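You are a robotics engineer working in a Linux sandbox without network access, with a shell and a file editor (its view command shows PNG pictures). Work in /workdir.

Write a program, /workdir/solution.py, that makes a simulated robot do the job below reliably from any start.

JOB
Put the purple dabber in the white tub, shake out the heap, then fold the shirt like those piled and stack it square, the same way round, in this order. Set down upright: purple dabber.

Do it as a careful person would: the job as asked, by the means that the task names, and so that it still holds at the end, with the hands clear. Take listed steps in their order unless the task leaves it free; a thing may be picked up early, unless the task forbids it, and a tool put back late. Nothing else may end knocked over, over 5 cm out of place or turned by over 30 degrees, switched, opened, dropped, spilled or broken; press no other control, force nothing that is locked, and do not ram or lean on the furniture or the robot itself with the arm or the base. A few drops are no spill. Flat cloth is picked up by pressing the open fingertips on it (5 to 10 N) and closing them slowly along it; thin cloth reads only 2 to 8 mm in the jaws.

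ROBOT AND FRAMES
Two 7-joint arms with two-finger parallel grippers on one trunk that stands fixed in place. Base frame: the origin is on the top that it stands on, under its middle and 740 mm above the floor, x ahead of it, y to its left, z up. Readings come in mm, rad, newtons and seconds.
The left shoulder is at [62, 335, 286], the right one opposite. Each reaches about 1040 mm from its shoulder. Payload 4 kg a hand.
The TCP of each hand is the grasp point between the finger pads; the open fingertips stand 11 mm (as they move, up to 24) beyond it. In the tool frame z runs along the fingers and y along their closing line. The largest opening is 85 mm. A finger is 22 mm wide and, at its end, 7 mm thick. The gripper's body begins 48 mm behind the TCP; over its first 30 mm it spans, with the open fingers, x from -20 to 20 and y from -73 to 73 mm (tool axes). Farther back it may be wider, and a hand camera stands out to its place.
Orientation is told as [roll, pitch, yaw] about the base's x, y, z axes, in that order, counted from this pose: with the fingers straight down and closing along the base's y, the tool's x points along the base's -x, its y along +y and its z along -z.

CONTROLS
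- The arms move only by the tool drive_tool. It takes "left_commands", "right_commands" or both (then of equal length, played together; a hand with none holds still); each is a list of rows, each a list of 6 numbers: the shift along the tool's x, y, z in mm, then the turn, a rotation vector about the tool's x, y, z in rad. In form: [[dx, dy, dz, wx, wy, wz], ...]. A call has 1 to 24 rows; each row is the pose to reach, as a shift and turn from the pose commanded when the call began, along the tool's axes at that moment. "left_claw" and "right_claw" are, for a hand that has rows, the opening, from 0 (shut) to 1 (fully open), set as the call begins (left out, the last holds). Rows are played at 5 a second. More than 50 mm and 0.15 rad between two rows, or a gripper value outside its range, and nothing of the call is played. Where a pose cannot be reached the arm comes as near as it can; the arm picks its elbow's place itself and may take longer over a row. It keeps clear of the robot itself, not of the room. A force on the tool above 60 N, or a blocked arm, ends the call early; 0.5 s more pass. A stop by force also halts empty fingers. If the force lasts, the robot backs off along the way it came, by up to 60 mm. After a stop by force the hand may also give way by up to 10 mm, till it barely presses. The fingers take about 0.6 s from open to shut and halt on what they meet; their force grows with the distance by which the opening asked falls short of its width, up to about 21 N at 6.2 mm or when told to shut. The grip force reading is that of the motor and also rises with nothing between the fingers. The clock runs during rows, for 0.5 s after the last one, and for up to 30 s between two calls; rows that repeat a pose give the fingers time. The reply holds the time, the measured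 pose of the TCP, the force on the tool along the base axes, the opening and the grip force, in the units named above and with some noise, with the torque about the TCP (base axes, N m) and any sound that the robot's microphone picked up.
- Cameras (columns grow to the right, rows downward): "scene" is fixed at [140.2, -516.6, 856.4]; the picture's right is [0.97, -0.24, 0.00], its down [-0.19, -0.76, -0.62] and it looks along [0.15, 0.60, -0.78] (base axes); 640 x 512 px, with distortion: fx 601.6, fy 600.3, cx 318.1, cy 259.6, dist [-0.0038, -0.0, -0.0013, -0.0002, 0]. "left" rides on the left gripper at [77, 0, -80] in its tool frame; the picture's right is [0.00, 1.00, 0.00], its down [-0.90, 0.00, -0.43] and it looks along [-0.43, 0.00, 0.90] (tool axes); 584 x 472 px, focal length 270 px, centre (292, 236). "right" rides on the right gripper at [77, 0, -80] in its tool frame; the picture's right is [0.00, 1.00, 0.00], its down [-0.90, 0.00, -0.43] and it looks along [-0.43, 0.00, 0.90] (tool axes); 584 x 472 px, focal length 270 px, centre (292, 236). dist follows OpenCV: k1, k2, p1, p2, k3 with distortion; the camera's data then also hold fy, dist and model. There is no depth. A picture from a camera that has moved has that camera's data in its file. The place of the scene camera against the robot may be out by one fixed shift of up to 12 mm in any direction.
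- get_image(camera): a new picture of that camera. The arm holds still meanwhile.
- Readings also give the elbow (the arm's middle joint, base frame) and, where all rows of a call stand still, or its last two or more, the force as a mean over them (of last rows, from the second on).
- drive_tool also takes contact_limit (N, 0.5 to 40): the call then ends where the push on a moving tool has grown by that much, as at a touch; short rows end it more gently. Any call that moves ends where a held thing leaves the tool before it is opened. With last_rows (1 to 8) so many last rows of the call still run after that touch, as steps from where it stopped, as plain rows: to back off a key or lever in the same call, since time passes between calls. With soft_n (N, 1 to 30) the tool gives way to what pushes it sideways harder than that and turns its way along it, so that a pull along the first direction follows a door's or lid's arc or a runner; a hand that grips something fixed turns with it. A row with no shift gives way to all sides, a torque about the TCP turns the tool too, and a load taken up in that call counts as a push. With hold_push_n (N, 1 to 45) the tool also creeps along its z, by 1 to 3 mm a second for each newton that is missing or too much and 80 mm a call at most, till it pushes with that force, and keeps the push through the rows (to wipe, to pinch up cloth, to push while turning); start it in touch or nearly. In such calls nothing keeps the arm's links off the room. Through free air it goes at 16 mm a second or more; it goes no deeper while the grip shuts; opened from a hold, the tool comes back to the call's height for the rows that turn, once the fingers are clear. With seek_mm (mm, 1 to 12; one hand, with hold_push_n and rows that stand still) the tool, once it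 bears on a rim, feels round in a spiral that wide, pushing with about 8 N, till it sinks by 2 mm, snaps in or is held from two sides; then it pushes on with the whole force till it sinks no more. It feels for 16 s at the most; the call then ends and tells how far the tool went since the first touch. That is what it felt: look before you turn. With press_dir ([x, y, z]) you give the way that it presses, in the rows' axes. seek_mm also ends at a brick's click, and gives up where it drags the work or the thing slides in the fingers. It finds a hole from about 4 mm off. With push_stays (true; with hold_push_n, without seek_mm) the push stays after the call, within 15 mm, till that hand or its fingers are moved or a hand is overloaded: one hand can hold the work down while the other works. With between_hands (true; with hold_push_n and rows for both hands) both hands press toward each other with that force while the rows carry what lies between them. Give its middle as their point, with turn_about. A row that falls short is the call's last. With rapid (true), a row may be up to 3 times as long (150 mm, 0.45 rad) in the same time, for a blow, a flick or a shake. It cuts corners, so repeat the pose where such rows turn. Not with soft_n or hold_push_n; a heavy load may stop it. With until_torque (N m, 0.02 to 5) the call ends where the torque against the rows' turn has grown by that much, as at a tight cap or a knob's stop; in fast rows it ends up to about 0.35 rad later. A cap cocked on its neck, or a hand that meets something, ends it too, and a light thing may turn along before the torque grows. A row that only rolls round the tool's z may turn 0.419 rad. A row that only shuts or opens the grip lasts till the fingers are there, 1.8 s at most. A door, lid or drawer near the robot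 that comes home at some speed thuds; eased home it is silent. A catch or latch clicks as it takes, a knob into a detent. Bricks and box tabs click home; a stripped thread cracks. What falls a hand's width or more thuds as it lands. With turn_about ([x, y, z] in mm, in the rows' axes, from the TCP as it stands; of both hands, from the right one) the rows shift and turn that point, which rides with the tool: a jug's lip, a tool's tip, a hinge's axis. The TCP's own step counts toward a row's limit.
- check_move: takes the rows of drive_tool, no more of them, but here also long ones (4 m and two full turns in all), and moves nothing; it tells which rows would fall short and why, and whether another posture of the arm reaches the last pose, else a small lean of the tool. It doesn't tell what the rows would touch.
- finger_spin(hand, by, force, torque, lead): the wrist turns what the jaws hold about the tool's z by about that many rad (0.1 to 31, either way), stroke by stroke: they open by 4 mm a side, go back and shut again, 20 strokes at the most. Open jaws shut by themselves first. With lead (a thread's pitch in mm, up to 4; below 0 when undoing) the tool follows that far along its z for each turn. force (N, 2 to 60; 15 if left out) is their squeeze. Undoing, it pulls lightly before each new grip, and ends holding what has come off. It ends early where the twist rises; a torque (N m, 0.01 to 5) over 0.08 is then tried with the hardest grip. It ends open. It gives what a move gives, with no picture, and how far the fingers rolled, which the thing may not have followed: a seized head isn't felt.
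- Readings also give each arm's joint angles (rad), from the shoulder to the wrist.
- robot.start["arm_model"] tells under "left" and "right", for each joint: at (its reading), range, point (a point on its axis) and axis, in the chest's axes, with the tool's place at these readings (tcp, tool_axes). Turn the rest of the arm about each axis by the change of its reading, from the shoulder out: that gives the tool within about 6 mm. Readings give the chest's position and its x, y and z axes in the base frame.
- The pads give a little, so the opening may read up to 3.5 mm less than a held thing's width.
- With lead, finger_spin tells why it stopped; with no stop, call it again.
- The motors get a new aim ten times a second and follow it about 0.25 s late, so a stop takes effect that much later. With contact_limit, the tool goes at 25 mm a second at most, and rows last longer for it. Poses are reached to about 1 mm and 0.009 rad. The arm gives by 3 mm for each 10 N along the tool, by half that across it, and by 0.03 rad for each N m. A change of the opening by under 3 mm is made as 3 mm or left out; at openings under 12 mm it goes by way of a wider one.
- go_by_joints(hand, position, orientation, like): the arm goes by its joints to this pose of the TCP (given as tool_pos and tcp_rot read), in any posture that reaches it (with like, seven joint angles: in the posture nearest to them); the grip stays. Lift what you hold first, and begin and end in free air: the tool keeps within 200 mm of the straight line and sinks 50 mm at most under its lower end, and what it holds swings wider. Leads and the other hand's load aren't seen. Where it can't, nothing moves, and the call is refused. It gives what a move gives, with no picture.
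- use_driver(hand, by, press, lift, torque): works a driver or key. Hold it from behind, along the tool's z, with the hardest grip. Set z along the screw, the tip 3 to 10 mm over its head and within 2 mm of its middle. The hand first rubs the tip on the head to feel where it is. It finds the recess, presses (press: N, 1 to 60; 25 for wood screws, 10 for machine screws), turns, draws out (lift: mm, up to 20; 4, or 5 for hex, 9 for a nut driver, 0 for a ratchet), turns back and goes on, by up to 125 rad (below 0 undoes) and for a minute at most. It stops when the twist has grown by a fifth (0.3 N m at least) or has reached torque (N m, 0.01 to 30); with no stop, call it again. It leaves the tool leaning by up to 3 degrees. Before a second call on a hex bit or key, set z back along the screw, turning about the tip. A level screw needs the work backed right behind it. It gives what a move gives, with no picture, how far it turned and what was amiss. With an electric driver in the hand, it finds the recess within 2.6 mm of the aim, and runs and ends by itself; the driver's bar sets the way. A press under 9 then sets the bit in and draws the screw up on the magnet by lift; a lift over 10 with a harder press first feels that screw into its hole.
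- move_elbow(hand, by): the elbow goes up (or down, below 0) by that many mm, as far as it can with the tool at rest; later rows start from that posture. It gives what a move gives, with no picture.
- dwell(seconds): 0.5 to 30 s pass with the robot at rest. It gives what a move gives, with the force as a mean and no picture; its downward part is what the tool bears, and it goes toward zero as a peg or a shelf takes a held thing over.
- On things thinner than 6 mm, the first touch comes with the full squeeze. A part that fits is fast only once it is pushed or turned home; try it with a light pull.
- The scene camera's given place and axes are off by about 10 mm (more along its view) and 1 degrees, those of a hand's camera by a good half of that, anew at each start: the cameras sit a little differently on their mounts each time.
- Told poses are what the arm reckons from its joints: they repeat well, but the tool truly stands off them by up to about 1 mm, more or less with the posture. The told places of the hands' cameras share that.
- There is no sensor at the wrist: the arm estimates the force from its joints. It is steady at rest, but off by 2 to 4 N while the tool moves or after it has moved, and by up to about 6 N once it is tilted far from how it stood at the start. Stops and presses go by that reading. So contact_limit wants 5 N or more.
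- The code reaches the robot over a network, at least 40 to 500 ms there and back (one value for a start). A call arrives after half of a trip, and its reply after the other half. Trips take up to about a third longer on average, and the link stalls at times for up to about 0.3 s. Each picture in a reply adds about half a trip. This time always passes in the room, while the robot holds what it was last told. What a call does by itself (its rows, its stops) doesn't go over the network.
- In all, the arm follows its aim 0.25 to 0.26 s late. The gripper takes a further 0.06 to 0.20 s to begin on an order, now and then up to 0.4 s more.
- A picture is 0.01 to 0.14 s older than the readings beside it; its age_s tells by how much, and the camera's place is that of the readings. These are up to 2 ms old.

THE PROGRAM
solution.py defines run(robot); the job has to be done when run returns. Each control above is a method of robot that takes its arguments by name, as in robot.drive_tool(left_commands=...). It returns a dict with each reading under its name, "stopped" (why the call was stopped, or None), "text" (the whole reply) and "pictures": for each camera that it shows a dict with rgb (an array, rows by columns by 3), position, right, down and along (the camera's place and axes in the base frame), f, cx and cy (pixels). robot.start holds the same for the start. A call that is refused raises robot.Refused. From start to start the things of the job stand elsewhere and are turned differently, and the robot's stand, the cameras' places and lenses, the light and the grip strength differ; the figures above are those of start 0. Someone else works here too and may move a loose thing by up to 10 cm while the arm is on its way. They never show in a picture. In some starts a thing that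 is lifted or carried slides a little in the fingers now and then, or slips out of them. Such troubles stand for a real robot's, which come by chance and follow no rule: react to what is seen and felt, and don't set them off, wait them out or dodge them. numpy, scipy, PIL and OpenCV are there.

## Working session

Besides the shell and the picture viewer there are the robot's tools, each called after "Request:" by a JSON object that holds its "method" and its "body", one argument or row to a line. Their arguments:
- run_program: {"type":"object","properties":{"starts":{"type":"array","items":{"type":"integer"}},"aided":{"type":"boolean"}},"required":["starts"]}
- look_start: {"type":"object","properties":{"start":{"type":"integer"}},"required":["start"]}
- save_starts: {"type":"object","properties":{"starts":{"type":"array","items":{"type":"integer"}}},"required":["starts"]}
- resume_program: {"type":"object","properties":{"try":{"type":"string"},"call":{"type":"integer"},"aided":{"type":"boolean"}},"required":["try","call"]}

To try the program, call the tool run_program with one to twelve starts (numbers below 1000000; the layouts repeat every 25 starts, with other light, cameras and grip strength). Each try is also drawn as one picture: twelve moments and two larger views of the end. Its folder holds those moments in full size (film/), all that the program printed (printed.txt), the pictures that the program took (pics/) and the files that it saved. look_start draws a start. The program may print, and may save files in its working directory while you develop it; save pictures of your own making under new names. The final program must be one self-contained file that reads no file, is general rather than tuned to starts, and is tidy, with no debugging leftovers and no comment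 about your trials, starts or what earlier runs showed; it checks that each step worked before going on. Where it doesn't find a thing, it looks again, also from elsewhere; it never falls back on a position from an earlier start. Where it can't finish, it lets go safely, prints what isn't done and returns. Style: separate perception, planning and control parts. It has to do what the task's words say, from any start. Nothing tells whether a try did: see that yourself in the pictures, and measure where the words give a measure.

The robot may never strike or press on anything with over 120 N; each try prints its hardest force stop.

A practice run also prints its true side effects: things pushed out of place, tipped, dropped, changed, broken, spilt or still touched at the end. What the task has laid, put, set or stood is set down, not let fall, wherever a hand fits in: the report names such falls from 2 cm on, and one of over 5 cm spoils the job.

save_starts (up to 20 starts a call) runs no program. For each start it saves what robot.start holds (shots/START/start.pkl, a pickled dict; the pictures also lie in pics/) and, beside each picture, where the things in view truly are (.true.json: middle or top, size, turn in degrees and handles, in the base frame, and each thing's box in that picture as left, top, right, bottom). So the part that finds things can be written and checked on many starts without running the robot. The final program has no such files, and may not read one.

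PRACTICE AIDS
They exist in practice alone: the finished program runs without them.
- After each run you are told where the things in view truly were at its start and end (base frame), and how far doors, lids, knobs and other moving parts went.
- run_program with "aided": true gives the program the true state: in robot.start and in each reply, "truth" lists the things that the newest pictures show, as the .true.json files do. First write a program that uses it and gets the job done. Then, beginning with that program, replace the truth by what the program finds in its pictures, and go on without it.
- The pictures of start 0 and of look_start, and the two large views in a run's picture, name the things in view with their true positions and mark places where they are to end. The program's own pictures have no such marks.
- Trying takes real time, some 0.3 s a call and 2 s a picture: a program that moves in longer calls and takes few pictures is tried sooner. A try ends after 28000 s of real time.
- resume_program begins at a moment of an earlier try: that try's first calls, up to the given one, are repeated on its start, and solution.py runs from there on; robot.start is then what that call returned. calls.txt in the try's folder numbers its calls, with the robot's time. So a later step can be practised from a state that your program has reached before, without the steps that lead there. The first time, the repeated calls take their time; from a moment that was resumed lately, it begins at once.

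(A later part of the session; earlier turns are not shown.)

Request:
{"method": "run_program", "body": {
  "starts": [0,1,2,3,4,5,7,10,13,14,20,22],
  "aided": true
}}

```text
start 0: the program ran to its end; ended at 139 s after 55 calls; force stops 0; side effects: none; picture: runs/026_start0/film.png
truly, at the start (base frame, mm): purple dabber middle [426.0, 232.0, 25.0], turned 113.0 degrees; dabber tub top [441.0, -231.0, 4.0], turned 102.0 degrees; yellow painting shirt middle [246.0, -223.0, 32.0], its own corners (two of the hem, then the upper outer ends) [[242.0, -174.0, 1.0], [267.0, -235.0, 1.0], [298.0, -294.0, 1.0], [184.0, -185.0, 1.0]], the middle of its top edge [270.0, -257.0, 34.0], 19% lying open; white tub middle [441.0, -231.0, 20.0], turned 102.0 degrees; orange dabber middle [405.0, -207.0, 29.0], turned 102.0 degrees
truly, at the end (base frame, mm): purple dabber middle [451.0, -239.0, 29.0], turned 94.0 degrees; dabber tub top [441.0, -231.0, 4.0], turned 102.0 degrees; yellow painting shirt middle [293.0, 65.0, 5.0], its own corners (two of the hem, then the upper outer ends) [[414.0, 293.0, 5.0], [119.0, 245.0, 2.0], [147.0, -53.0, 1.0], [488.0, 6.0, 8.0]], the middle of its top edge [320.0, -129.0, 2.0], 91% lying open; folded blue painting shirt middle [300.0, 433.0, 35.0], turned 107.0 degrees; folded red painting shirt middle [294.0, 428.0, 14.0], turned 106.0 degrees; shirt tray middle [298.0, 430.0, 7.0], turned 107.0 degrees
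<run_path>.Interrupted: an arm fell short of its pose

start 1: the program ran to its end; ended at 57 s after 25 calls; force stops 0; side effects: none; picture: runs/026_start1/film.png
truly, at the start (base frame, mm): purple dabber middle [442.0, 99.0, 25.0], turned 70.0 degrees; dabber tub top [460.0, -304.0, 4.0], turned 111.0 degrees; yellow painting shirt middle [232.0, -318.0, 32.0], its own corners (two of the hem, then the upper outer ends) [[254.0, -274.0, 1.0], [244.0, -339.0, 1.0], [238.0, -405.0, 1.0], [199.0, -252.0, 1.0]], the middle of its top edge [234.0, -359.0, 34.0], 19% lying open; orange dabber middle [420.0, -286.0, 29.0], turned 111.0 degrees; white tub middle [460.0, -304.0, 20.0], turned 111.0 degrees
truly, at the end (base frame, mm): purple dabber middle [471.0, -310.0, 29.0], turned 61.0 degrees; dabber tub top [460.0, -304.0, 4.0], turned 111.0 degrees; yellow painting shirt middle [232.0, -318.0, 32.0], its own corners (two of the hem, then the upper outer ends) [[254.0, -274.0, 1.0], [244.0, -339.0, 1.0], [238.0, -405.0, 1.0], [199.0, -252.0, 1.0]], the middle of its top edge [234.0, -359.0, 34.0], 19% lying open; orange dabber middle [420.0, -286.0, 29.0], turned 111.0 degrees; white tub middle [460.0, -304.0, 20.0], turned 111.0 degrees
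<run_path>.Interrupted: an arm fell short of its pose

start 2: the program ran to its end; ended at 211 s after 89 calls; force stops 0; side effects: none; picture: runs/026_start2/film.png
truly, at the start (base frame, mm): purple dabber middle [435.0, 203.0, 25.0], turned 84.0 degrees; dabber tub top [386.0, -290.0, 4.0], turned 96.0 degrees; yellow painting shirt middle [204.0, -195.0, 32.0], its own corners (two of the hem, then the upper outer ends) [[222.0, -150.0, 1.0], [217.0, -215.0, 1.0], [217.0, -282.0, 1.0], [166.0, -132.0, 1.0]], the middle of its top edge [209.0, -236.0, 34.0], 19% lying open; white tub middle [386.0, -290.0, 20.0], turned 96.0 degrees; orange dabber middle [352.0, -263.0, 29.0], turned 96.0 degrees
truly, at the end (base frame, mm): purple dabber middle [399.0, -301.0, 29.0], turned 60.0 degrees; dabber tub top [386.0, -290.0, 4.0], turned 96.0 degrees; yellow painting shirt middle [336.0, 412.0, 57.0], its own corners (two of the hem, then the upper outer ends) [[288.0, 331.0, 56.0], [259.0, 499.0, 47.0], [265.0, 404.0, 53.0], [291.0, 389.0, 51.0]], the middle of its top edge [216.0, 364.0, 47.0], 35% lying open; orange dabber middle [352.0, -263.0, 29.0], turned 96.0 degrees; folded blue painting shirt middle [321.0, 409.0, 35.0], turned 103.0 degrees; folded red painting shirt middle [314.0, 401.0, 14.0], turned 102.0 degrees; white tub middle [386.0, -290.0, 20.0], turned 96.0 degrees; shirt tray middle [319.0, 407.0, 7.0], turned 103.0 degrees

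start 3: the program ran to its end; ended at 210 s after 88 calls; force stops 0; side effects: none; picture: runs/026_start3/film.png
truly, at the start (base frame, mm): purple dabber middle [463.0, 230.0, 25.0], turned 85.0 degrees; dabber tub top [454.0, -260.0, 4.0], turned 120.0 degrees; yellow painting shirt middle [197.0, -120.0, 32.0], its own corners (two of the hem, then the upper outer ends) [[225.0, -80.0, 1.0], [207.0, -143.0, 1.0], [193.0, -208.0, 1.0], [173.0, -51.0, 1.0]], the middle of its top edge [194.0, -162.0, 34.0], 19% lying open; orange dabber middle [412.0, -248.0, 29.0], turned 120.0 degrees; white tub middle [454.0, -260.0, 20.0], turned 120.0 degrees; folded blue painting shirt middle [385.0, 395.0, 35.0], turned 89.0 degrees
truly, at the end (base frame, mm): purple dabber middle [458.0, -264.0, 29.0], turned 81.0 degrees; dabber tub top [454.0, -260.0, 4.0], turned 120.0 degrees; yellow painting shirt middle [406.0, 405.0, 58.0], its own corners (two of the hem, then the upper outer ends) [[327.0, 343.0, 49.0], [321.0, 481.0, 55.0], [329.0, 382.0, 52.0], [363.0, 412.0, 51.0]], the middle of its top edge [292.0, 406.0, 47.0], 30% lying open; orange dabber middle [412.0, -248.0, 29.0], turned 120.0 degrees; white tub middle [454.0, -260.0, 20.0], turned 120.0 degrees; folded blue painting shirt middle [385.0, 395.0, 35.0], turned 89.0 degrees; folded red painting shirt middle [379.0, 396.0, 14.0], turned 88.0 degrees; shirt tray middle [382.0, 394.0, 7.0], turned 88.0 degrees

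start 4: the program ran to its end; ended at 232 s after 96 calls; force stops 0; side effects: none; picture: runs/026_start4/film.png
truly, at the start (base frame, mm): purple dabber middle [434.0, -284.0, 25.0], turned 106.0 degrees; dabber tub top [446.0, -738.0, 4.0], turned 68.0 degrees; yellow painting shirt middle [229.0, -641.0, 32.0], its own corners (two of the hem, then the upper outer ends) [[246.0, -595.0, 1.0], [243.0, -661.0, 1.0], [244.0, -727.0, 1.0], [189.0, -579.0, 1.0]], the middle of its top edge [235.0, -682.0, 34.0], 19% lying open; orange dabber middle [429.0, -697.0, 29.0], turned 68.0 degrees; white tub middle [446.0, -738.0, 20.0], turned 68.0 degrees; folded blue painting shirt middle [348.0, -67.0, 35.0], turned 117.0 degrees; folded red painting shirt middle [343.0, -66.0, 14.0], turned 116.0 degrees; shirt tray middle [346.0, -70.0, 7.0], turned 116.0 degrees
truly, at the end (base frame, mm): purple dabber middle [448.0, -751.0, 29.0], turned 67.0 degrees; dabber tub top [446.0, -738.0, 4.0], turned 68.0 degrees; yellow painting shirt middle [367.0, -70.0, 55.0], its own corners (two of the hem, then the upper outer ends) [[348.0, -209.0, 4.0], [255.0, -37.0, 51.0], [311.0, -94.0, 53.0], [312.0, -135.0, 57.0]], the middle of its top edge [260.0, -112.0, 47.0], 34% lying open; folded blue painting shirt middle [348.0, -67.0, 35.0], turned 117.0 degrees; folded red painting shirt middle [343.0, -66.0, 14.0], turned 116.0 degrees; shirt tray middle [346.0, -70.0, 7.0], turned 116.0 degrees

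start 5: the program ran to its end; ended at 203 s after 91 calls; force stops 0; side effects: none; picture: runs/026_start5/film.png
truly, at the start (base frame, mm): purple dabber middle [441.0, 229.0, 25.0], turned 95.0 degrees; dabber tub top [449.0, -309.0, 4.0], turned 114.0 degrees; yellow painting shirt middle [204.0, -189.0, 32.0], its own corners (two of the hem, then the upper outer ends) [[228.0, -147.0, 1.0], [215.0, -211.0, 1.0], [207.0, -278.0, 1.0], [174.0, -123.0, 1.0]], the middle of its top edge [204.0, -231.0, 34.0], 19% lying open; white tub middle [449.0, -309.0, 20.0], turned 114.0 degrees; orange dabber middle [408.0, -293.0, 29.0], turned 114.0 degrees
truly, at the end (base frame, mm): purple dabber middle [461.0, -316.0, 29.0], turned 95.0 degrees; dabber tub top [449.0, -309.0, 4.0], turned 114.0 degrees; yellow painting shirt middle [339.0, 396.0, 56.0], its own corners (two of the hem, then the upper outer ends) [[251.0, 294.0, 49.0], [311.0, 525.0, 11.0], [274.0, 417.0, 58.0], [287.0, 372.0, 56.0]], the middle of its top edge [216.0, 391.0, 47.0], 35% lying open; orange dabber middle [408.0, -293.0, 29.0], turned 114.0 degrees; folded blue painting shirt middle [319.0, 386.0, 35.0], turned 89.0 degrees; folded red painting shirt middle [312.0, 387.0, 14.0], turned 88.0 degrees; white tub middle [449.0, -309.0, 20.0], turned 114.0 degrees; shirt tray middle [316.0, 385.0, 7.0], turned 88.0 degrees

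start 7: the program ran to its end; ended at 114 s after 42 calls; force stops 0; side effects: none; picture: runs/026_start7/film.png
truly, at the start (base frame, mm): purple dabber middle [359.0, 256.0, 25.0], turned 73.0 degrees; dabber tub top [396.0, -224.0, 4.0], turned 78.0 degrees; yellow painting shirt middle [165.0, -172.0, 32.0], its own corners (two of the hem, then the upper outer ends) [[169.0, -123.0, 1.0], [184.0, -187.0, 1.0], [204.0, -251.0, 1.0], [110.0, -123.0, 1.0]], the middle of its top edge [183.0, -209.0, 34.0], 19% lying open; white tub middle [396.0, -224.0, 20.0], turned 78.0 degrees; orange dabber middle [373.0, -187.0, 29.0], turned 78.0 degrees
truly, at the end (base frame, mm): purple dabber middle [404.0, -234.0, 29.0], turned 46.0 degrees; dabber tub top [396.0, -224.0, 4.0], turned 78.0 degrees; yellow painting shirt middle [284.0, 112.0, 14.0], its own corners (two of the hem, then the upper outer ends) [[121.0, -40.0, 7.0], [409.0, -57.0, 2.0], [445.0, 171.0, 4.0], [119.0, 163.0, 19.0]], the middle of its top edge [322.0, 102.0, 7.0], 53% lying open; folded blue painting shirt middle [283.0, 477.0, 35.0], turned 82.0 degrees; folded red painting shirt middle [277.0, 484.0, 14.0], turned 81.0 degrees; orange dabber middle [373.0, -187.0, 29.0], turned 78.0 degrees; shirt tray middle [280.0, 476.0, 7.0], turned 82.0 degrees; white tub middle [396.0, -224.0, 20.0], turned 78.0 degrees
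<run_path>.Interrupted: an arm fell short of its pose

start 10: the program ran to its end; ended at 248 s after 89 calls; force stops 0; side effects: none; picture: runs/026_start10/film.png
truly, at the start (base frame, mm): purple dabber middle [419.0, -97.0, 25.0], turned 75.0 degrees; dabber tub top [396.0, -623.0, 4.0], turned 120.0 degrees; yellow painting shirt middle [248.0, -492.0, 32.0], its own corners (two of the hem, then the upper outer ends) [[280.0, -455.0, 1.0], [255.0, -516.0, 1.0], [235.0, -579.0, 1.0], [232.0, -421.0, 1.0]], the middle of its top edge [241.0, -533.0, 34.0], 19% lying open; orange dabber middle [353.0, -611.0, 29.0], turned 120.0 degrees; white tub middle [396.0, -623.0, 20.0], turned 120.0 degrees; folded blue painting shirt middle [334.0, 129.0, 35.0], turned 96.0 degrees; folded red painting shirt middle [325.0, 124.0, 14.0], turned 95.0 degrees; shirt tray middle [331.0, 127.0, 7.0], turned 95.0 degrees
truly, at the end (base frame, mm): purple dabber middle [409.0, -627.0, 29.0], turned 66.0 degrees; dabber tub top [396.0, -623.0, 4.0], turned 120.0 degrees; yellow painting shirt middle [348.0, 144.0, 55.0], its own corners (two of the hem, then the upper outer ends) [[271.0, 94.0, 56.0], [302.0, 271.0, 11.0], [253.0, 151.0, 47.0], [300.0, 136.0, 51.0]], the middle of its top edge [230.0, 118.0, 47.0], 34% lying open; folded blue painting shirt middle [334.0, 129.0, 35.0], turned 96.0 degrees; folded red painting shirt middle [325.0, 124.0, 14.0], turned 95.0 degrees; shirt tray middle [331.0, 127.0, 7.0], turned 95.0 degrees; orange dabber middle [353.0, -611.0, 29.0], turned 120.0 degrees; white tub middle [396.0, -623.0, 20.0], turned 120.0 degrees

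start 13: the program ran to its end; ended at 246 s after 102 calls; force stops 0; side effects: none; picture: runs/026_start13/film.png
truly, at the start (base frame, mm): purple dabber middle [451.0, 278.0, 25.0], turned 86.0 degrees; dabber tub top [445.0, -89.0, 4.0], turned 74.0 degrees; yellow painting shirt middle [220.0, -171.0, 32.0], its own corners (two of the hem, then the upper outer ends) [[231.0, -124.0, 1.0], [237.0, -189.0, 1.0], [248.0, -255.0, 1.0], [173.0, -116.0, 1.0]], the middle of its top edge [233.0, -211.0, 34.0], 19% lying open; white tub middle [445.0, -89.0, 20.0], turned 74.0 degrees; orange dabber middle [424.0, -50.0, 29.0], turned 74.0 degrees; folded blue painting shirt middle [334.0, 460.0, 35.0], turned 79.0 degrees; folded red painting shirt middle [328.0, 466.0, 14.0], turned 78.0 degrees; shirt tray middle [330.0, 459.0, 7.0], turned 79.0 degrees
truly, at the end (base frame, mm): purple dabber middle [454.0, -105.0, 29.0], turned 57.0 degrees; dabber tub top [445.0, -89.0, 4.0], turned 74.0 degrees; yellow painting shirt middle [344.0, 187.0, 10.0], its own corners (two of the hem, then the upper outer ends) [[496.0, 14.0, 3.0], [184.0, 30.0, 2.0], [136.0, 250.0, 14.0], [542.0, 269.0, 8.0]], the middle of its top edge [341.0, 187.0, 18.0], 62% lying open; folded blue painting shirt middle [334.0, 460.0, 35.0], turned 79.0 degrees; folded red painting shirt middle [328.0, 466.0, 14.0], turned 78.0 degrees; shirt tray middle [330.0, 459.0, 7.0], turned 79.0 degrees
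<run_path>.Unfinished: the shirt does not lie flat

start 14: the program ran to its end; ended at 94 s after 38 calls; force stops 0; side effects: none; picture: runs/026_start14/film.png
truly, at the start (base frame, mm): purple dabber middle [346.0, 246.0, 25.0], turned 56.0 degrees; dabber tub top [330.0, -282.0, 4.0], turned 59.0 degrees; yellow painting shirt middle [106.0, -153.0, 32.0], its own corners (two of the hem, then the upper outer ends) [[105.0, -104.0, 1.0], [127.0, -166.0, 1.0], [153.0, -228.0, 1.0], [47.0, -110.0, 1.0]], the middle of its top edge [127.0, -189.0, 34.0], 19% lying open; orange dabber middle [319.0, -240.0, 29.0], turned 59.0 degrees; white tub middle [330.0, -282.0, 20.0], turned 59.0 degrees
truly, at the end (base frame, mm): purple dabber middle [331.0, -297.0, 29.0], turned 26.0 degrees; dabber tub top [330.0, -282.0, 4.0], turned 59.0 degrees; yellow painting shirt middle [272.0, 121.0, 13.0], its own corners (two of the hem, then the upper outer ends) [[106.0, -30.0, 7.0], [394.0, -54.0, 4.0], [429.0, 176.0, 5.0], [111.0, 173.0, 18.0]], the middle of its top edge [309.0, 104.0, 6.0], 54% lying open; folded blue painting shirt middle [282.0, 447.0, 35.0], turned 84.0 degrees; folded red painting shirt middle [276.0, 451.0, 14.0], turned 83.0 degrees; shirt tray middle [279.0, 445.0, 7.0], turned 84.0 degrees; orange dabber middle [319.0, -240.0, 29.0], turned 59.0 degrees
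<run_path>.Interrupted: an arm fell short of its pose

start 20: the program ran to its end; ended at 327 s after 114 calls; force stops 0; side effects: none; picture: runs/026_start20/film.png
truly, at the start (base frame, mm): purple dabber middle [415.0, 199.0, 25.0], turned 81.0 degrees; dabber tub top [459.0, -176.0, 4.0], turned 103.0 degrees; yellow painting shirt middle [220.0, -208.0, 32.0], its own corners (two of the hem, then the upper outer ends) [[254.0, -173.0, 1.0], [225.0, -232.0, 1.0], [200.0, -294.0, 1.0], [208.0, -136.0, 1.0]], the middle of its top edge [209.0, -249.0, 34.0], 19% lying open; white tub middle [459.0, -176.0, 20.0], turned 103.0 degrees; orange dabber middle [421.0, -153.0, 29.0], turned 103.0 degrees; folded blue painting shirt middle [307.0, 424.0, 35.0], turned 81.0 degrees
truly, at the end (base frame, mm): purple dabber middle [470.0, -184.0, 29.0], turned 64.0 degrees; dabber tub top [459.0, -176.0, 4.0], turned 103.0 degrees; yellow painting shirt middle [259.0, 55.0, 5.0], its own corners (two of the hem, then the upper outer ends) [[60.0, -118.0, 2.0], [352.0, -169.0, 1.0], [461.0, 115.0, 1.0], [74.0, 202.0, 6.0]], the middle of its top edge [308.0, 246.0, 2.0], 93% lying open; orange dabber middle [421.0, -153.0, 29.0], turned 103.0 degrees; white tub middle [459.0, -176.0, 20.0], turned 103.0 degrees
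<run_path>.Unfinished: the shirt does not lie flat

start 22: the program ran to its end; ended at 271 s after 107 calls; force stops 0; side effects: none; picture: runs/026_start22/film.png
truly, at the start (base frame, mm): purple dabber middle [391.0, 259.0, 25.0], turned 74.0 degrees; dabber tub top [407.0, -197.0, 4.0], turned 88.0 degrees; yellow painting shirt middle [203.0, -142.0, 32.0], its own corners (two of the hem, then the upper outer ends) [[207.0, -93.0, 1.0], [222.0, -157.0, 1.0], [243.0, -220.0, 1.0], [148.0, -94.0, 1.0]], the middle of its top edge [221.0, -179.0, 34.0], 19% lying open; orange dabber middle [377.0, -165.0, 29.0], turned 88.0 degrees; white tub middle [407.0, -197.0, 20.0], turned 88.0 degrees; folded blue painting shirt middle [325.0, 460.0, 35.0], turned 105.0 degrees; folded red painting shirt middle [318.0, 453.0, 14.0], turned 104.0 degrees; shirt tray middle [322.0, 458.0, 7.0], turned 104.0 degrees
truly, at the end (base frame, mm): purple dabber middle [416.0, -210.0, 29.0], turned 56.0 degrees; dabber tub top [407.0, -197.0, 4.0], turned 88.0 degrees; yellow painting shirt middle [298.0, 60.0, 6.0], its own corners (two of the hem, then the upper outer ends) [[177.0, -140.0, 2.0], [430.0, -107.0, 1.0], [442.0, 163.0, 1.0], [119.0, 127.0, 4.0]], the middle of its top edge [284.0, 254.0, 2.0], 86% lying open; folded blue painting shirt middle [325.0, 460.0, 35.0], turned 105.0 degrees; folded red painting shirt middle [318.0, 453.0, 14.0], turned 104.0 degrees; shirt tray middle [322.0, 458.0, 7.0], turned 104.0 degrees
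<run_path>.Unfinished: the shirt does not lie flat
```

```bash
cd /workdir; wc -l src/*.py dev/*.py; cat src/a_head.py
```

```text
   202 src/a_head.py
   337 src/b_see.py
   429 src/c_plan.py
   130 src/d_act.py
   250 src/e_job.py
     9 dev/c1.py
    18 dev/c2.py
    16 dev/c3.py
    11 dev/c4.py
    35 dev/c5.py
    15 dev/cam.py
     8 dev/crop.py
     3 dev/dry.py
    15 dev/ds.py
    16 dev/e1.py
    14 dev/e10.py
    18 dev/e11.py
    20 dev/e12.py
    10 dev/e13.py
    12 dev/e14.py
     5 dev/e15.py
    24 dev/e16.py
    32 dev/e17.py
     6 dev/e2.py
    12 dev/e3.py
    17 dev/e4.py
    19 dev/e5.py
     9 dev/e6.py
    10 dev/e7.py
    16 dev/e8.py
    16 dev/e9.py
    25 dev/fake.py
    23 dev/hm.py
    15 dev/k1.py
    13 dev/k2.py
    14 dev/lay.py
    58 dev/lib0.py
   132 dev/lib1.py
    49 dev/log.py
    12 dev/m1.py
    15 dev/m2.py
    13 dev/montage.py
    33 dev/p1.py
    28 dev/p2.py
    29 dev/p3.py
    32 dev/room.py
    10 dev/row.py
    12 dev/show.py
    49 dev/sim.py
     9 dev/sv.py
    17 dev/t1.py
     9 dev/t2.py
    14 dev/t3.py
     8 dev/top.py
    22 dev/x1.py
    50 dev/x2.py
  2425 total
"""Put the purple dabber in the tub, shake out the shirt, fold it and stack it on the pile.

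The file has four parts: geometry, perception, planning and control.
Lengths are in mm, angles in degrees, and places in the base frame.
"""
import itertools
from dataclasses import dataclass

import cv2
import numpy as np
from scipy import linalg, ndimage, spatial, stats
from scipy.spatial.transform import Rotation

HANDS = ("left", "right")


class Unfinished(Exception):
    """A step of the job cannot be done."""


# ----------------------------------------------------------------------------
# Geometry
# ----------------------------------------------------------------------------

SHOULDER = {"left": np.array([60.0, 330.0, 286.0]), "right": np.array([60.0, -330.0, 286.0])}
UPPER_ARM, FOREARM, WRIST_TO_TCP = 420.8, 314.4, 309.5
WRIST_REACH = (268.0, 712.0)
WRIST_BEND, WRIST_ROLL = 108.0, 163.0
REAR_LIMIT = -130.0
FULL_OPENING, FINGER_WIDTH = 85.0, 22.0
CAMERA_IN_TOOL = np.array([79.0, 0.0, -79.0])
CAMERA_AXES = np.array([[0.0, 1.0, 0.0], [-0.9018, 0.0, -0.4321], [-0.4321, 0.0, 0.9018]])
TOOL_AT_ZERO = np.diag([-1.0, 1.0, -1.0])
# Spheres (centre, radius) that cover a hand, in the tool frame, and the camera mast.
HAND_SPHERES = np.array([
    [0, 0, 5, 22], [0, 30, -50, 32], [0, -30, -50, 32], [0, 0, -100, 44], [0, 0, -150, 46], [0, 0, -205, 48],
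    [0, 0, -260, 52], [0, 0, -310, 56], [80, 0, -85, 26], [58, 0, -165, 36], [-48, 0, -140, 24]], float)
MAST_SPHERES = np.array([[0, 0, 25, 52], [25, 0, 75, 32], [0, 0, 150, 30], [-25, 0, 250, 30], [-55, 0, 350, 30]], float)


def vec(*values):
    return np.array(values, float)


def unit(angle):
    return vec(np.cos(np.radians(angle)), np.sin(np.radians(angle)))


def bearing(v):
    v = np.asarray(v, float)
    return np.degrees(np.arctan2(v[..., 1], v[..., 0]))


def wrap(angle):
    return (angle + 180.0) % 360.0 - 180.0


def length(v):
    return np.linalg.norm(v, axis=-1)


def at_height(xy, z):
    xy = np.asarray(xy, float)[..., :2]
    return np.concatenate([xy, np.broadcast_to(z, xy.shape[:-1])[..., None]], -1)


def finger_reach(opening):
    """How far the fingertips stand beyond the TCP."""
    return np.sqrt(57.0 ** 2 - (0.4265 * opening) ** 2) - 33.0


@dataclass
class Frame:
    """A place and a heading on the table; local coordinates are (along, to the left)."""
    origin: np.ndarray
    heading: float

    @property
    def axes(self):
        return np.array([unit(self.heading), unit(self.heading + 90)])

    def world(self, local):
        return self.origin + np.asarray(local, float) @ self.axes

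    def local(self, xy):
        return (np.asarray(xy, float)[..., :2] - self.origin) @ self.axes.T


@dataclass
class Block:
    """A box that stands on the table; cut tells that it was seen only in part."""
    frame: Frame
    size: tuple
    top: float
    cut: bool = False

    @property
    def place(self):
        return self.frame.origin

    def distance(self, xy):
        """The distance from its outline, below zero inside."""
        out = np.abs(self.frame.local(xy)) - np.array(self.size) / 2
        return length(np.maximum(out, 0)) + np.minimum(out.max(-1), 0)


def pose(point, z, heading, lean=(0.0, 0.0)):
    """A hand pose [x, y, z, heading, lean x, lean y].

    x, y, z is the point between the ends of the shut fingers. The heading is the side
    that the camera is on; the jaws close across it. The lean is the way that the body
    of the hand is tipped from upright, and by how much. Rows of poses may be blended.
    """
    return vec(point[0], point[1], z, heading, lean[0], lean[1])


def tool_frames(poses):
    """TCP places and tool axes of an array of poses."""
    flat = np.reshape(poses, (-1, 6))
    tip = Rotation.from_rotvec(np.radians(np.c_[-flat[:, 5], flat[:, 4], np.zeros(len(flat))]))
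    turn = Rotation.from_rotvec(np.radians(flat[:, 3:4]) * vec(0, 0, 1))
    axes = (tip * turn).as_matrix() * vec(1, -1, -1)
    tcp = flat[:, :3] - axes[:, :, 2] * finger_reach(0.0)
    shape = np.shape(poses)[:-1]
    return tcp.reshape(*shape, 3), axes.reshape(*shape, 3, 3)


def pose_of(hand, tcp, axes):
    """The inverse of tool_frames, with the heading counted on from the arm's own direction."""
    up = -axes[:, 2]
    lean = unit(bearing(up)) * np.degrees(np.arccos(np.clip(up[2], -1, 1)))
    upright = Rotation.from_rotvec(np.radians([lean[1], -lean[0], 0])).apply(axes[:, 0])
    point = tcp + axes[:, 2] * finger_reach(0.0)
    arm = bearing(tcp + up * WRIST_TO_TCP - SHOULDER[hand])
    return pose(point, point[2], arm + wrap(bearing(upright) - arm), lean)


class Posture:
    """The elbow-up posture of one arm at each of an array of poses."""

    def __init__(self, hand, poses):
        self.hand = hand
        self.tcp, self.axes = tool_frames(poses)
        self.wrist = self.tcp - self.axes[..., 2] * WRIST_TO_TCP
        reach = self.wrist - SHOULDER[hand]
        self.span, self.swing = length(reach), bearing(reach)
        span = np.clip(self.span, 120, UPPER_ARM + FOREARM - 0.01)
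        self.pitch = np.arctan2(length(reach[..., :2]), reach[..., 2]) - np.arccos(
            (UPPER_ARM ** 2 + span ** 2 - FOREARM ** 2) / (2 * UPPER_ARM * span))
        self.fold = np.arccos((span ** 2 - UPPER_ARM ** 2 - FOREARM ** 2) / (2 * UPPER_ARM * FOREARM))
        out = reach[..., :2] / length(reach[..., :2])[..., None]
        self.elbow = SHOULDER[hand] + UPPER_ARM * at_height(out * np.sin(self.pitch)[..., None], np.cos(self.pitch))
        forearm = (self.wrist - self.elbow) / length(self.wrist - self.elbow)[..., None]
        self.bend = np.degrees(np.arccos(np.clip((forearm * self.axes[..., 2]).sum(-1), -1, 1)))
        self.roll = np.asarray(poses)[..., 3] - self.swing

    def rearmost_elbow(self, sag=70.0):
        """The least x that the elbow can come to when the arm lets it sink a little."""
        line = (self.wrist - SHOULDER[self.hand]) / self.span[..., None]
        middle = SHOULDER[self.hand] + line * ((self.elbow - SHOULDER[self.hand]) * line).sum(-1, keepdims=True)
        up = self.elbow - middle
        aside = np.cross(line, up)
        limit = np.arccos(1 - sag / np.maximum(up[..., 2], sag / 2))
        angle = np.clip(np.arctan2(-aside[..., 0], -up[..., 0]), -limit, limit)
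        return middle[..., 0] + up[..., 0] * np.cos(angle) + aside[..., 0] * np.sin(angle)

    def spheres(self):
        """Centres and radii of spheres that cover the arm from the upper arm on."""
        shoulder, parts = SHOULDER[self.hand], np.linspace(0.15, 0.85, 5)[:, None]
        hand = self.tcp[..., None, :] + np.einsum("...ij,kj->...ki", self.axes, HAND_SPHERES[:, :3])
        fore = self.wrist[..., None, :] + parts * (self.elbow - self.wrist)[..., None, :]
        upper = self.elbow[..., None, :] + np.linspace(0, 0.85, 7)[:, None] * (shoulder - self.elbow)[..., None, :]
        return np.concatenate([hand, fore, upper], -2), np.r_[HAND_SPHERES[:, 3], [48.0] * 5, [54.0] * 7]

    def joints(self):
        """The seven joint angles (rad) of a single pose."""
        swing = np.radians(self.swing)
        forearm = Rotation.from_euler("ZY", [swing, self.pitch + self.fold]).as_matrix()
        j5, j6, j7 = Rotation.from_matrix(forearm.T @ self.axes * vec(-1, -1, 1)).as_euler("ZYZ")
        side = 1 if self.hand == "left" else -1
        return [float(j) for j in (-side * swing, self.pitch, 0, self.fold, side * j5, j6, side * j7)]


def sphere_gap(a, b):
    (centres_a, radii_a), (centres_b, radii_b) = a, b
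    squares = ((centres_a ** 2).sum(-1)[..., :, None] + (centres_b ** 2).sum(-1)[..., None, :]
               - 2 * centres_a @ np.swapaxes(centres_b, -1, -2))
    return (np.sqrt(np.maximum(squares, 0)) - radii_a[:, None] - radii_b).min((-1, -2))


def column(hand):
    """Spheres that cover the fixed part of an arm."""
    return at_height(np.tile(SHOULDER[hand], (6, 1)), np.linspace(30, 290, 6)), np.full(6, 52.0)


def body_gap(hand, centres, radii):
    """The room between the spheres of one arm and the fixed parts of the robot."""
    gap = sphere_gap((centres, radii), (MAST_SPHERES[:, :3], MAST_SPHERES[:, 3]))
    for other in HANDS:
        count = len(HAND_SPHERES) if other == hand else len(radii)
        gap = np.minimum(gap, sphere_gap((centres[..., :count, :], radii[:count]), column(other)))
    return gap
```

```bash
cd /workdir; cat src/b_see.py
```

```text
# ----------------------------------------------------------------------------
# Perception
# ----------------------------------------------------------------------------

DABBER_WIDTH, DABBER_HEIGHT = 34.0, 50.0
DABBER_PROFILE = ((11, 17), (19, 17), (24, 7.5), (35, 7.5), (39, 11.5), (49, 11.5))
TUB_SIDE, TUB_HEIGHT, TUB_FLOOR = 115.0, 40.0, 4.0
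PILE_HEIGHT, PILE_ROUNDING, TRAY_BORDER = 46.0, 12.0, 28.0
HEAP_HEIGHT, HEM_WIDTH, SHIRT_LENGTH = 115.0, 312.0, 440.0
CLEAR_ROWS = 280


def disc(radius):
    return cv2.getStructuringElement(cv2.MORPH_ELLIPSE, (2 * radius + 1, 2 * radius + 1))


def closed(mask, radius):
    return cv2.morphologyEx(mask.astype(np.uint8), cv2.MORPH_CLOSE, disc(radius)) > 0


def opened(mask, radius):
    return cv2.morphologyEx(mask.astype(np.uint8), cv2.MORPH_OPEN, disc(radius)) > 0


def largest(mask):
    """The largest patch of a mask, with its holes filled."""
    labels, count = ndimage.label(mask)
    return ndimage.binary_fill_holes(labels == 1 + np.argmax(np.bincount(labels.ravel())[1:])) if count else mask


def pixels_of(mask):
    return np.argwhere(mask)[:, ::-1].astype(float)


def border_of(mask):
    contours, _ = cv2.findContours(mask.astype(np.uint8), cv2.RETR_EXTERNAL, cv2.CHAIN_APPROX_NONE)
    return max(contours, key=len)[:, 0].astype(float)


def camera_shift(picture):
    """How far a hand camera sits off its told place, along its own axes, from the edges of the open pads."""
    light = np.log(cv2.GaussianBlur(picture["rgb"][..., 0].astype(np.float32), (0, 0), 0.7) + 20)
    x, y, z = FINGER_WIDTH / 2, FULL_OPENING / 2, finger_reach(FULL_OPENING) - 1
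    edges = [((x, y + 1, z), (x, y + 6, z), (0, 0, 1)), ((x - 2, y, z), (2 - x, y, z), (0, -1, 0)),
             ((-x, y, z - 3), (-x, y, z - 30), (0, -1, 0))]
    beside = np.array([np.vstack([np.linspace(a, b, 10) + step * vec(*out) for a, b, out in edges]) for step in (0.8, -0.8)])
    beside = (np.concatenate([beside, beside * vec(1, -1, 1)], 1) - CAMERA_IN_TOOL) @ CAMERA_AXES.T
    shift = np.zeros(3)
    for step, count in ((1.5, 14), (0.3, 6)):
        shifts = shift + step * (np.indices([2 * count + 1] * 3).reshape(3, -1).T - count)
        seen = beside - shifts[:, None, None]
        pixels = vec(picture["cx"], picture["cy"]) - 0.5 + picture["f"] * seen[..., :2] / seen[..., 2:]
        values = ndimage.map_coordinates(light, [pixels[..., 1], pixels[..., 0]], order=1)
        contrast = np.clip(values[:, 0] - values[:, 1], -0.1, 0.6).mean(1)
        shift = shifts[contrast.argmax()]
    return shift if contrast.max() > 0.25 else None


class View:
    """A picture of a hand camera, with its colours sorted out."""

    def __init__(self, picture, shift, robot_parts):
        self.rgb = np.ascontiguousarray(picture["rgb"], np.uint8)
        self.axes = np.array([picture[name] for name in ("right", "down", "along")], float)
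        self.place = np.array(picture["position"], float) + shift @ self.axes
        self.focus, self.middle = picture["f"], vec(picture["cx"], picture["cy"]) - 0.5
        self.clear = self.clear_of(robot_parts)
        red, green, blue = cv2.GaussianBlur(self.rgb.astype(np.float32), (0, 0), 0.8).transpose(2, 0, 1)
        # The lack of blue sets the yellow shirt off from the wood, and the wood from what is white or grey.
        tan = (green - blue) / np.minimum(1, (green + 5) / 180)
        warm = (red > green) & (green > blue + 28) & (green > 120) & (green < 245) & (red - green < 1.1 * (green - blue))
        tans = tan[warm] if warm.any() else vec(55)
        wood = np.percentile(tans[tans < np.percentile(tans, 25) + 30], 90)
        self.yellow = (tan > wood + 17) & (red - green < 0.75 * (green - blue)) & (green > 40) & (red > green - 8)
        self.red = (red - green > 55) & (red - green > 1.15 * (green - blue)) & (red > blue + 50)
        self.purple = (blue > green + 22) & (red > green + 8)
        self.blue = (blue > red + 22) & (green > red + 12)
        self.wood = (tan > 0.48 * wood) & (red >= green - 8)
        self.white = (tan < 0.48 * wood) & (green > 90) & ~self.blue
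        self.tan = np.where(self.blue, 0.85, np.clip(tan / wood, 0, 0.85))
        self.glare = green > 246

    def clear_of(self, robot_parts):
        """The pixels in which no part of the robot stands."""
        clear = np.ones(self.rgb.shape[:2], np.uint8)
        clear[CLEAR_ROWS:] = 0
        for centres, radii in robot_parts:
            for centre, radius in zip(centres, radii):
                depth = (centre - self.place) @ self.axes[2]
                if depth > radius:
                    cv2.circle(clear, [int(v) for v in self.project(centre)], int(self.focus * radius / depth), 0, -1)
        return clear > 0

    def project(self, points):
        seen = (points - self.place) @ self.axes.T
        return self.middle + self.focus * seen[..., :2] / np.maximum(seen[..., 2:], 1)

    def on_plane(self, pixels, z):
        """The places at a given height that these pixels show."""
        rays = at_height((pixels - self.middle) / self.focus, 1.0) @ self.axes
        return self.place[:2] + rays[..., :2] * (z - self.place[2]) / np.minimum(rays[..., 2:], -0.05)

    def sample(self, mask, places, z):
        """What a mask holds at a grid of places at a given height."""
        pixels = self.project(at_height(places, z)).astype(np.float32)
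        return cv2.remap(mask.astype(np.float32), pixels[..., 0], pixels[..., 1], cv2.INTER_LINEAR)

    def near(self, block, margin, z):
        """The pixels that show the surroundings of a block."""
        places = self.on_plane(np.indices(self.clear.shape).transpose(1, 2, 0)[..., ::-1], z)
        return block.distance(places) < margin

    def cuts(self, mask):
        """Whether a patch runs out of the picture or down to the fingers."""
        return bool(mask[:2].any() or mask[CLEAR_ROWS - 2:].any() or mask[:, :2].any() or mask[:, -2:].any())


def grid(x_range, y_range, step):
    return np.stack(np.meshgrid(np.arange(*x_range, step), np.arange(*y_range, step), indexing="ij"), -1).astype(float)


def find_table(views):
    """The table top, as far as the views show it; it ends where the colour of the wood falls off."""
    places = grid((100, 900), (-1200, 1201), 4)
    seen = sum(view.sample(view.clear, places, 0) for view in views)
    tan = sum(view.sample(view.tan * view.clear, places, 0) for view in views) / np.maximum(seen, 0.01)
    tan[seen < 0.9] = np.nan

    def end(lines, stations):
        shown = np.isfinite(lines).sum(1) > 25
        profile, stations = np.nanpercentile(lines[shown], 65, axis=1), stations[shown]
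        fall = profile[:-4] - profile[4:]
        return stations[np.argmax(ndimage.uniform_filter1d(fall, 3)) + 2] if fall.max() > 0.14 else stations[-1]

    x, y = places[:, 0, 0], places[0, :, 1]
    front = end(tan[x > 350][:, abs(y) < 380], x[x > 350])
    across = tan[x < front - 10].T
    left, right = end(across[y > 300], y[y > 300]), end(across[y < -300][::-1], y[y < -300][::-1])
    return Block(Frame(vec(0, (left + right) / 2), 0), (2 * front, left - right), 0)


def find_tub(view, around=None):
    """The white square with wood round it, as a block, or None."""
    step = 4 if around is None else 2
    area = ((100, 700), (-1100, 1100)) if around is None else [(v - 200, v + 200) for v in around]
    places = grid(*area, step)
    white = view.sample((view.white | view.red) & view.clear, places, TUB_HEIGHT)
    wood = view.sample(view.wood & ~view.red & view.clear, places, TUB_HEIGHT)
    offsets = grid(*[(-96, 97)] * 2, step)
    best = (0.42, None)
    for heading in range(0, 90, 2 * step):
        out = Block(Frame(vec(0, 0), heading), (TUB_SIDE - 20, TUB_SIDE - 20), 0).distance(offsets) - 10
        inside, rim, ring = (np.float32(part / part.sum()) for part in (out < 0, abs(out + 5) < 5, abs(out - 6) < 6))
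        score = (cv2.filter2D(white - 2 * wood, -1, (inside + rim) / 2) + cv2.filter2D(wood - white, -1, ring)) / 2
        at = np.unravel_index(score.argmax(), score.shape)
        if score[at] > best[0]:
            shown = view.sample(view.clear, places[at] + offsets, TUB_HEIGHT)[out < 0].mean()
            best = (score[at], Block(Frame(places[at], heading), (TUB_SIDE, TUB_SIDE), TUB_HEIGHT, shown < 0.9))
    return best[1]


def shows_tub(view, tub):
    """Whether the tub is where it was, as far as this view shows that place."""
    places = tub.frame.world(grid(*[(-48, 49)] * 2, 4))
    seen = view.clear & ~view.purple & ~view.red
    return view.sample(view.wood & seen, places, TUB_HEIGHT).sum() < 0.12 * view.sample(seen, places, TUB_HEIGHT).sum()


def find_in_tub(view, tub):
    """The orange dabber that is in the tub already, as a block, or None."""
    patch = largest(opened(view.red & view.near(tub, 0, 30), 1))
    if patch.sum() < 25:
        return None
    return Block(Frame(view.on_plane(pixels_of(patch).mean(0), 33), 0), (DABBER_WIDTH,) * 2, TUB_FLOOR + DABBER_HEIGHT)


@dataclass
class Dabber:
    """Where the purple dabber's middle is, and for one that lies, the direction from its foot to its knob."""
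    place: np.ndarray
    lying: float = None
    cut: bool = False

    def silhouette(self, view):
        """The pixels that its purple part would fill."""
        axis = vec(0, 0, 1) if self.lying is None else at_height(unit(self.lying), 0.0)
        middle = at_height(self.place, DABBER_HEIGHT / 2 if self.lying is None else DABBER_WIDTH / 2)
        circle = unit(np.arange(0, 360, 20)).T @ linalg.null_space(axis[None]).T
        rings = [view.project(middle + axis * (z - DABBER_HEIGHT / 2) + radius * circle) for z, radius in DABBER_PROFILE]
        mask = np.zeros(view.clear.shape, np.uint8)
        for pair in zip(rings, rings[1:]):
            cv2.fillConvexPoly(mask, cv2.convexHull(np.int32(16 * np.vstack(pair))), 1, shift=4)
        return mask > 0


def find_dabber(view):
    """The purple dabber, standing or lying as fits its patch best, or None."""
    patch = largest(opened(view.purple, 1))
    if patch.sum() < 25:
        return None
    seen = view.on_plane(pixels_of(patch).mean(0), DABBER_HEIGHT / 2)
    options = []
    for lying in (None, *range(0, 360, 10)):
        shape = Dabber(seen, lying).silhouette(view)
        if shape.any():
            dabber = Dabber(2 * seen - view.on_plane(pixels_of(shape).mean(0), DABBER_HEIGHT / 2), lying)
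            shape = dabber.silhouette(view)
            options.append(((shape & patch).sum() / (shape | patch).sum() + 0.04 * (lying is None), dabber))
    return max(options, key=lambda option: option[0])[1] if options else None


def find_pile(view):
    """The top shirt of the pile, as a block that heads from its collar to its fold, or None."""
    patch = largest(opened(view.blue & view.clear, 1))
    if patch.sum() < 400:
        return None
    middle, size, heading = cv2.minAreaRect(view.on_plane(border_of(patch), PILE_HEIGHT - 4).astype(np.float32))
    frame = Frame(vec(*middle), heading + 90 * (size[1] > size[0]))
    # The print lies nearer to the fold than to the collar.
    printed = pixels_of(patch & ~view.blue)
    if len(printed) and frame.local(view.on_plane(printed.mean(0), PILE_HEIGHT))[0] < 0:
        frame.heading += 180
    frame.heading = wrap(frame.heading)
    return Block(frame, (max(size) + PILE_ROUNDING, min(size) + PILE_ROUNDING), PILE_HEIGHT, view.cuts(patch))


@dataclass
class Corner:
    place: np.ndarray
    outward: float
    angle: float


class Outline:
    """The edge of the shirt as seen from above: points 2 mm apart, anticlockwise."""

    def __init__(self, view, patch, z):
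        points = ndimage.gaussian_filter1d(view.on_plane(border_of(patch), z), 1.0, axis=0, mode="wrap")
        self.area = cv2.contourArea(points.astype(np.float32), oriented=True)
        points = points[::1 if self.area > 0 else -1]
        points = np.vstack([points, points[:1]])
        run = np.r_[0, np.cumsum(length(np.diff(points, axis=0)))]
        self.points = np.stack([np.interp(np.arange(0, run[-1], 2.0), run, v) for v in points.T], -1)
        self.area, self.cut = abs(self.area), view.cuts(patch)
        self.place = (self.points.min(0) + self.points.max(0)) / 2
        roof = largest(opened(view.red & patch, 1))
        seen = roof.sum() * ((view.place[2] - z) / view.focus) ** 2
        self.roof = view.on_plane(pixels_of(roof).mean(0), z) if seen > 400 else None

    def corners(self, reach, bluntest):
        """The corners that point outward, judged over a given length of the edge to both sides."""
        count = int(reach / 2)
        before, after = self.points - np.roll(self.points, count, 0), np.roll(self.points, -count, 0) - self.points
        turn = wrap(bearing(after) - bearing(before))
        peaks = (turn == ndimage.maximum_filter1d(turn, 2 * count + 1, mode="wrap")) & (turn > 180 - bluntest)
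        return [Corner(self.points[k], bearing(before[k]) + turn[k] / 2 - 90, 180 - turn[k])
                for k in np.flatnonzero(peaks)]

    def sides(self, frame, stations):
        """The right and the left edge, across a frame, at given distances along it."""
        along, across = frame.local(self.points).T
        near = np.abs(along - np.clip(stations, along.min(), along.max())[:, None]) < 2.5
        return np.where(near, across, np.inf).min(1), np.where(near, across, -np.inf).max(1)

    def ends(self, frame, offsets):
        """The near and the far end, along a frame, at given distances to its left."""
        return self.sides(Frame(frame.origin, frame.heading - 90), -np.asarray(offsets, float))

    def block(self, top):
        middle, size, heading = cv2.minAreaRect(self.points.astype(np.float32))
        return Block(Frame(vec(*middle), heading), size, top)


def find_shirt(view, z):
    """The outline of the yellow shirt, taken to be at a given height, or None."""
    rough = largest(closed(opened(view.yellow, 1), 3))
    if rough.sum() < 500:
        return None
    # Colour models made from this picture settle the edge where sun or shade hides the yellow.
    away, within = ndimage.distance_transform_edt(~rough), ndimage.distance_transform_edt(rough)
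    labels = np.select([within > 3, rough | (view.glare & (away < 12)), away < 25],
                       [cv2.GC_FGD, cv2.GC_PR_FGD, cv2.GC_PR_BGD], cv2.GC_BGD).astype(np.uint8)
    window = ndimage.find_objects((away < 45).astype(int))[0]
    cv2.setRNGSeed(0)
    labels[window] = cv2.grabCut(view.rgb[window].copy(), labels[window].copy(), None, np.zeros((1, 65)),
                                 np.zeros((1, 65)), 3, cv2.GC_INIT_WITH_MASK)[0]
    return Outline(view, largest(opened(labels % 2 == 1, 1)), z)


def far_corners(outline):
    """Pairs of sharp corners, the farthest apart first."""
    corners = outline.corners(24, 122)
    if len(corners) < 2:
        corners = outline.corners(24, 170)
    return sorted(itertools.combinations(corners, 2), key=lambda pair: -length(pair[0].place - pair[1].place))


def hem_frame(a, b):
    """The frame in the middle between two corners, in their order round the outline, heading into the shirt."""
    return Frame((a.place + b.place) / 2, bearing(b.place - a.place) + 90)


def find_hem(outline, heading=None):
    """The edge that looks most like the hem: its two corners and how badly it fits, in mm.

    The heading, if known, is the rough direction from the hem into the shirt.
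    """
    edge = spatial.cKDTree(outline.points)
    best = (None, None, np.inf)
    for a, b in itertools.permutations(outline.corners(36, 140), 2):
        width, frame = length(b.place - a.place), hem_frame(a, b)
        if heading is not None and abs(wrap(frame.heading - heading)) > 45:
            continue
        shape = np.vstack([np.linspace((0, -width / 2), (0, width / 2), 12),
                           *[np.linspace((20, side), (160, side), 8) for side in (-HEM_WIDTH / 2, HEM_WIDTH / 2)]])
        beyond = -frame.local(outline.points)[:, 0].min()
        misfit = edge.query(frame.world(shape))[0].mean() + abs(width - HEM_WIDTH + 10) / 8 + max(0, beyond - 20) / 3
        if misfit < best[2]:
            best = (a, b, misfit)
    return best


def align(outline, frame, reach, weights=(0.5, 0.5), offset=0.0):
    """A frame at the hem whose axis runs along a blend of the right and the left edge, plus an offset."""
    for _ in range(2):
        stations = np.arange(40, reach, 10.0)
        slope, start = stats.theilslopes(vec(*weights) @ outline.sides(frame, stations) + offset, stations)[:2]
        frame = Frame(frame.world((0, start)), frame.heading + np.degrees(np.arctan(slope)))
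        frame.origin = frame.world((np.median(outline.ends(frame, np.arange(-70, 71, 10))[0]), 0))
    return frame


def shoulders(outline, frame):
    """The shoulders of a flat shirt as corners, the right one first."""
    return [Corner(frame.world((outline.ends(frame, [across])[1][0] - 8, across)), frame.heading, 120) for across in (-135, 135)]
```

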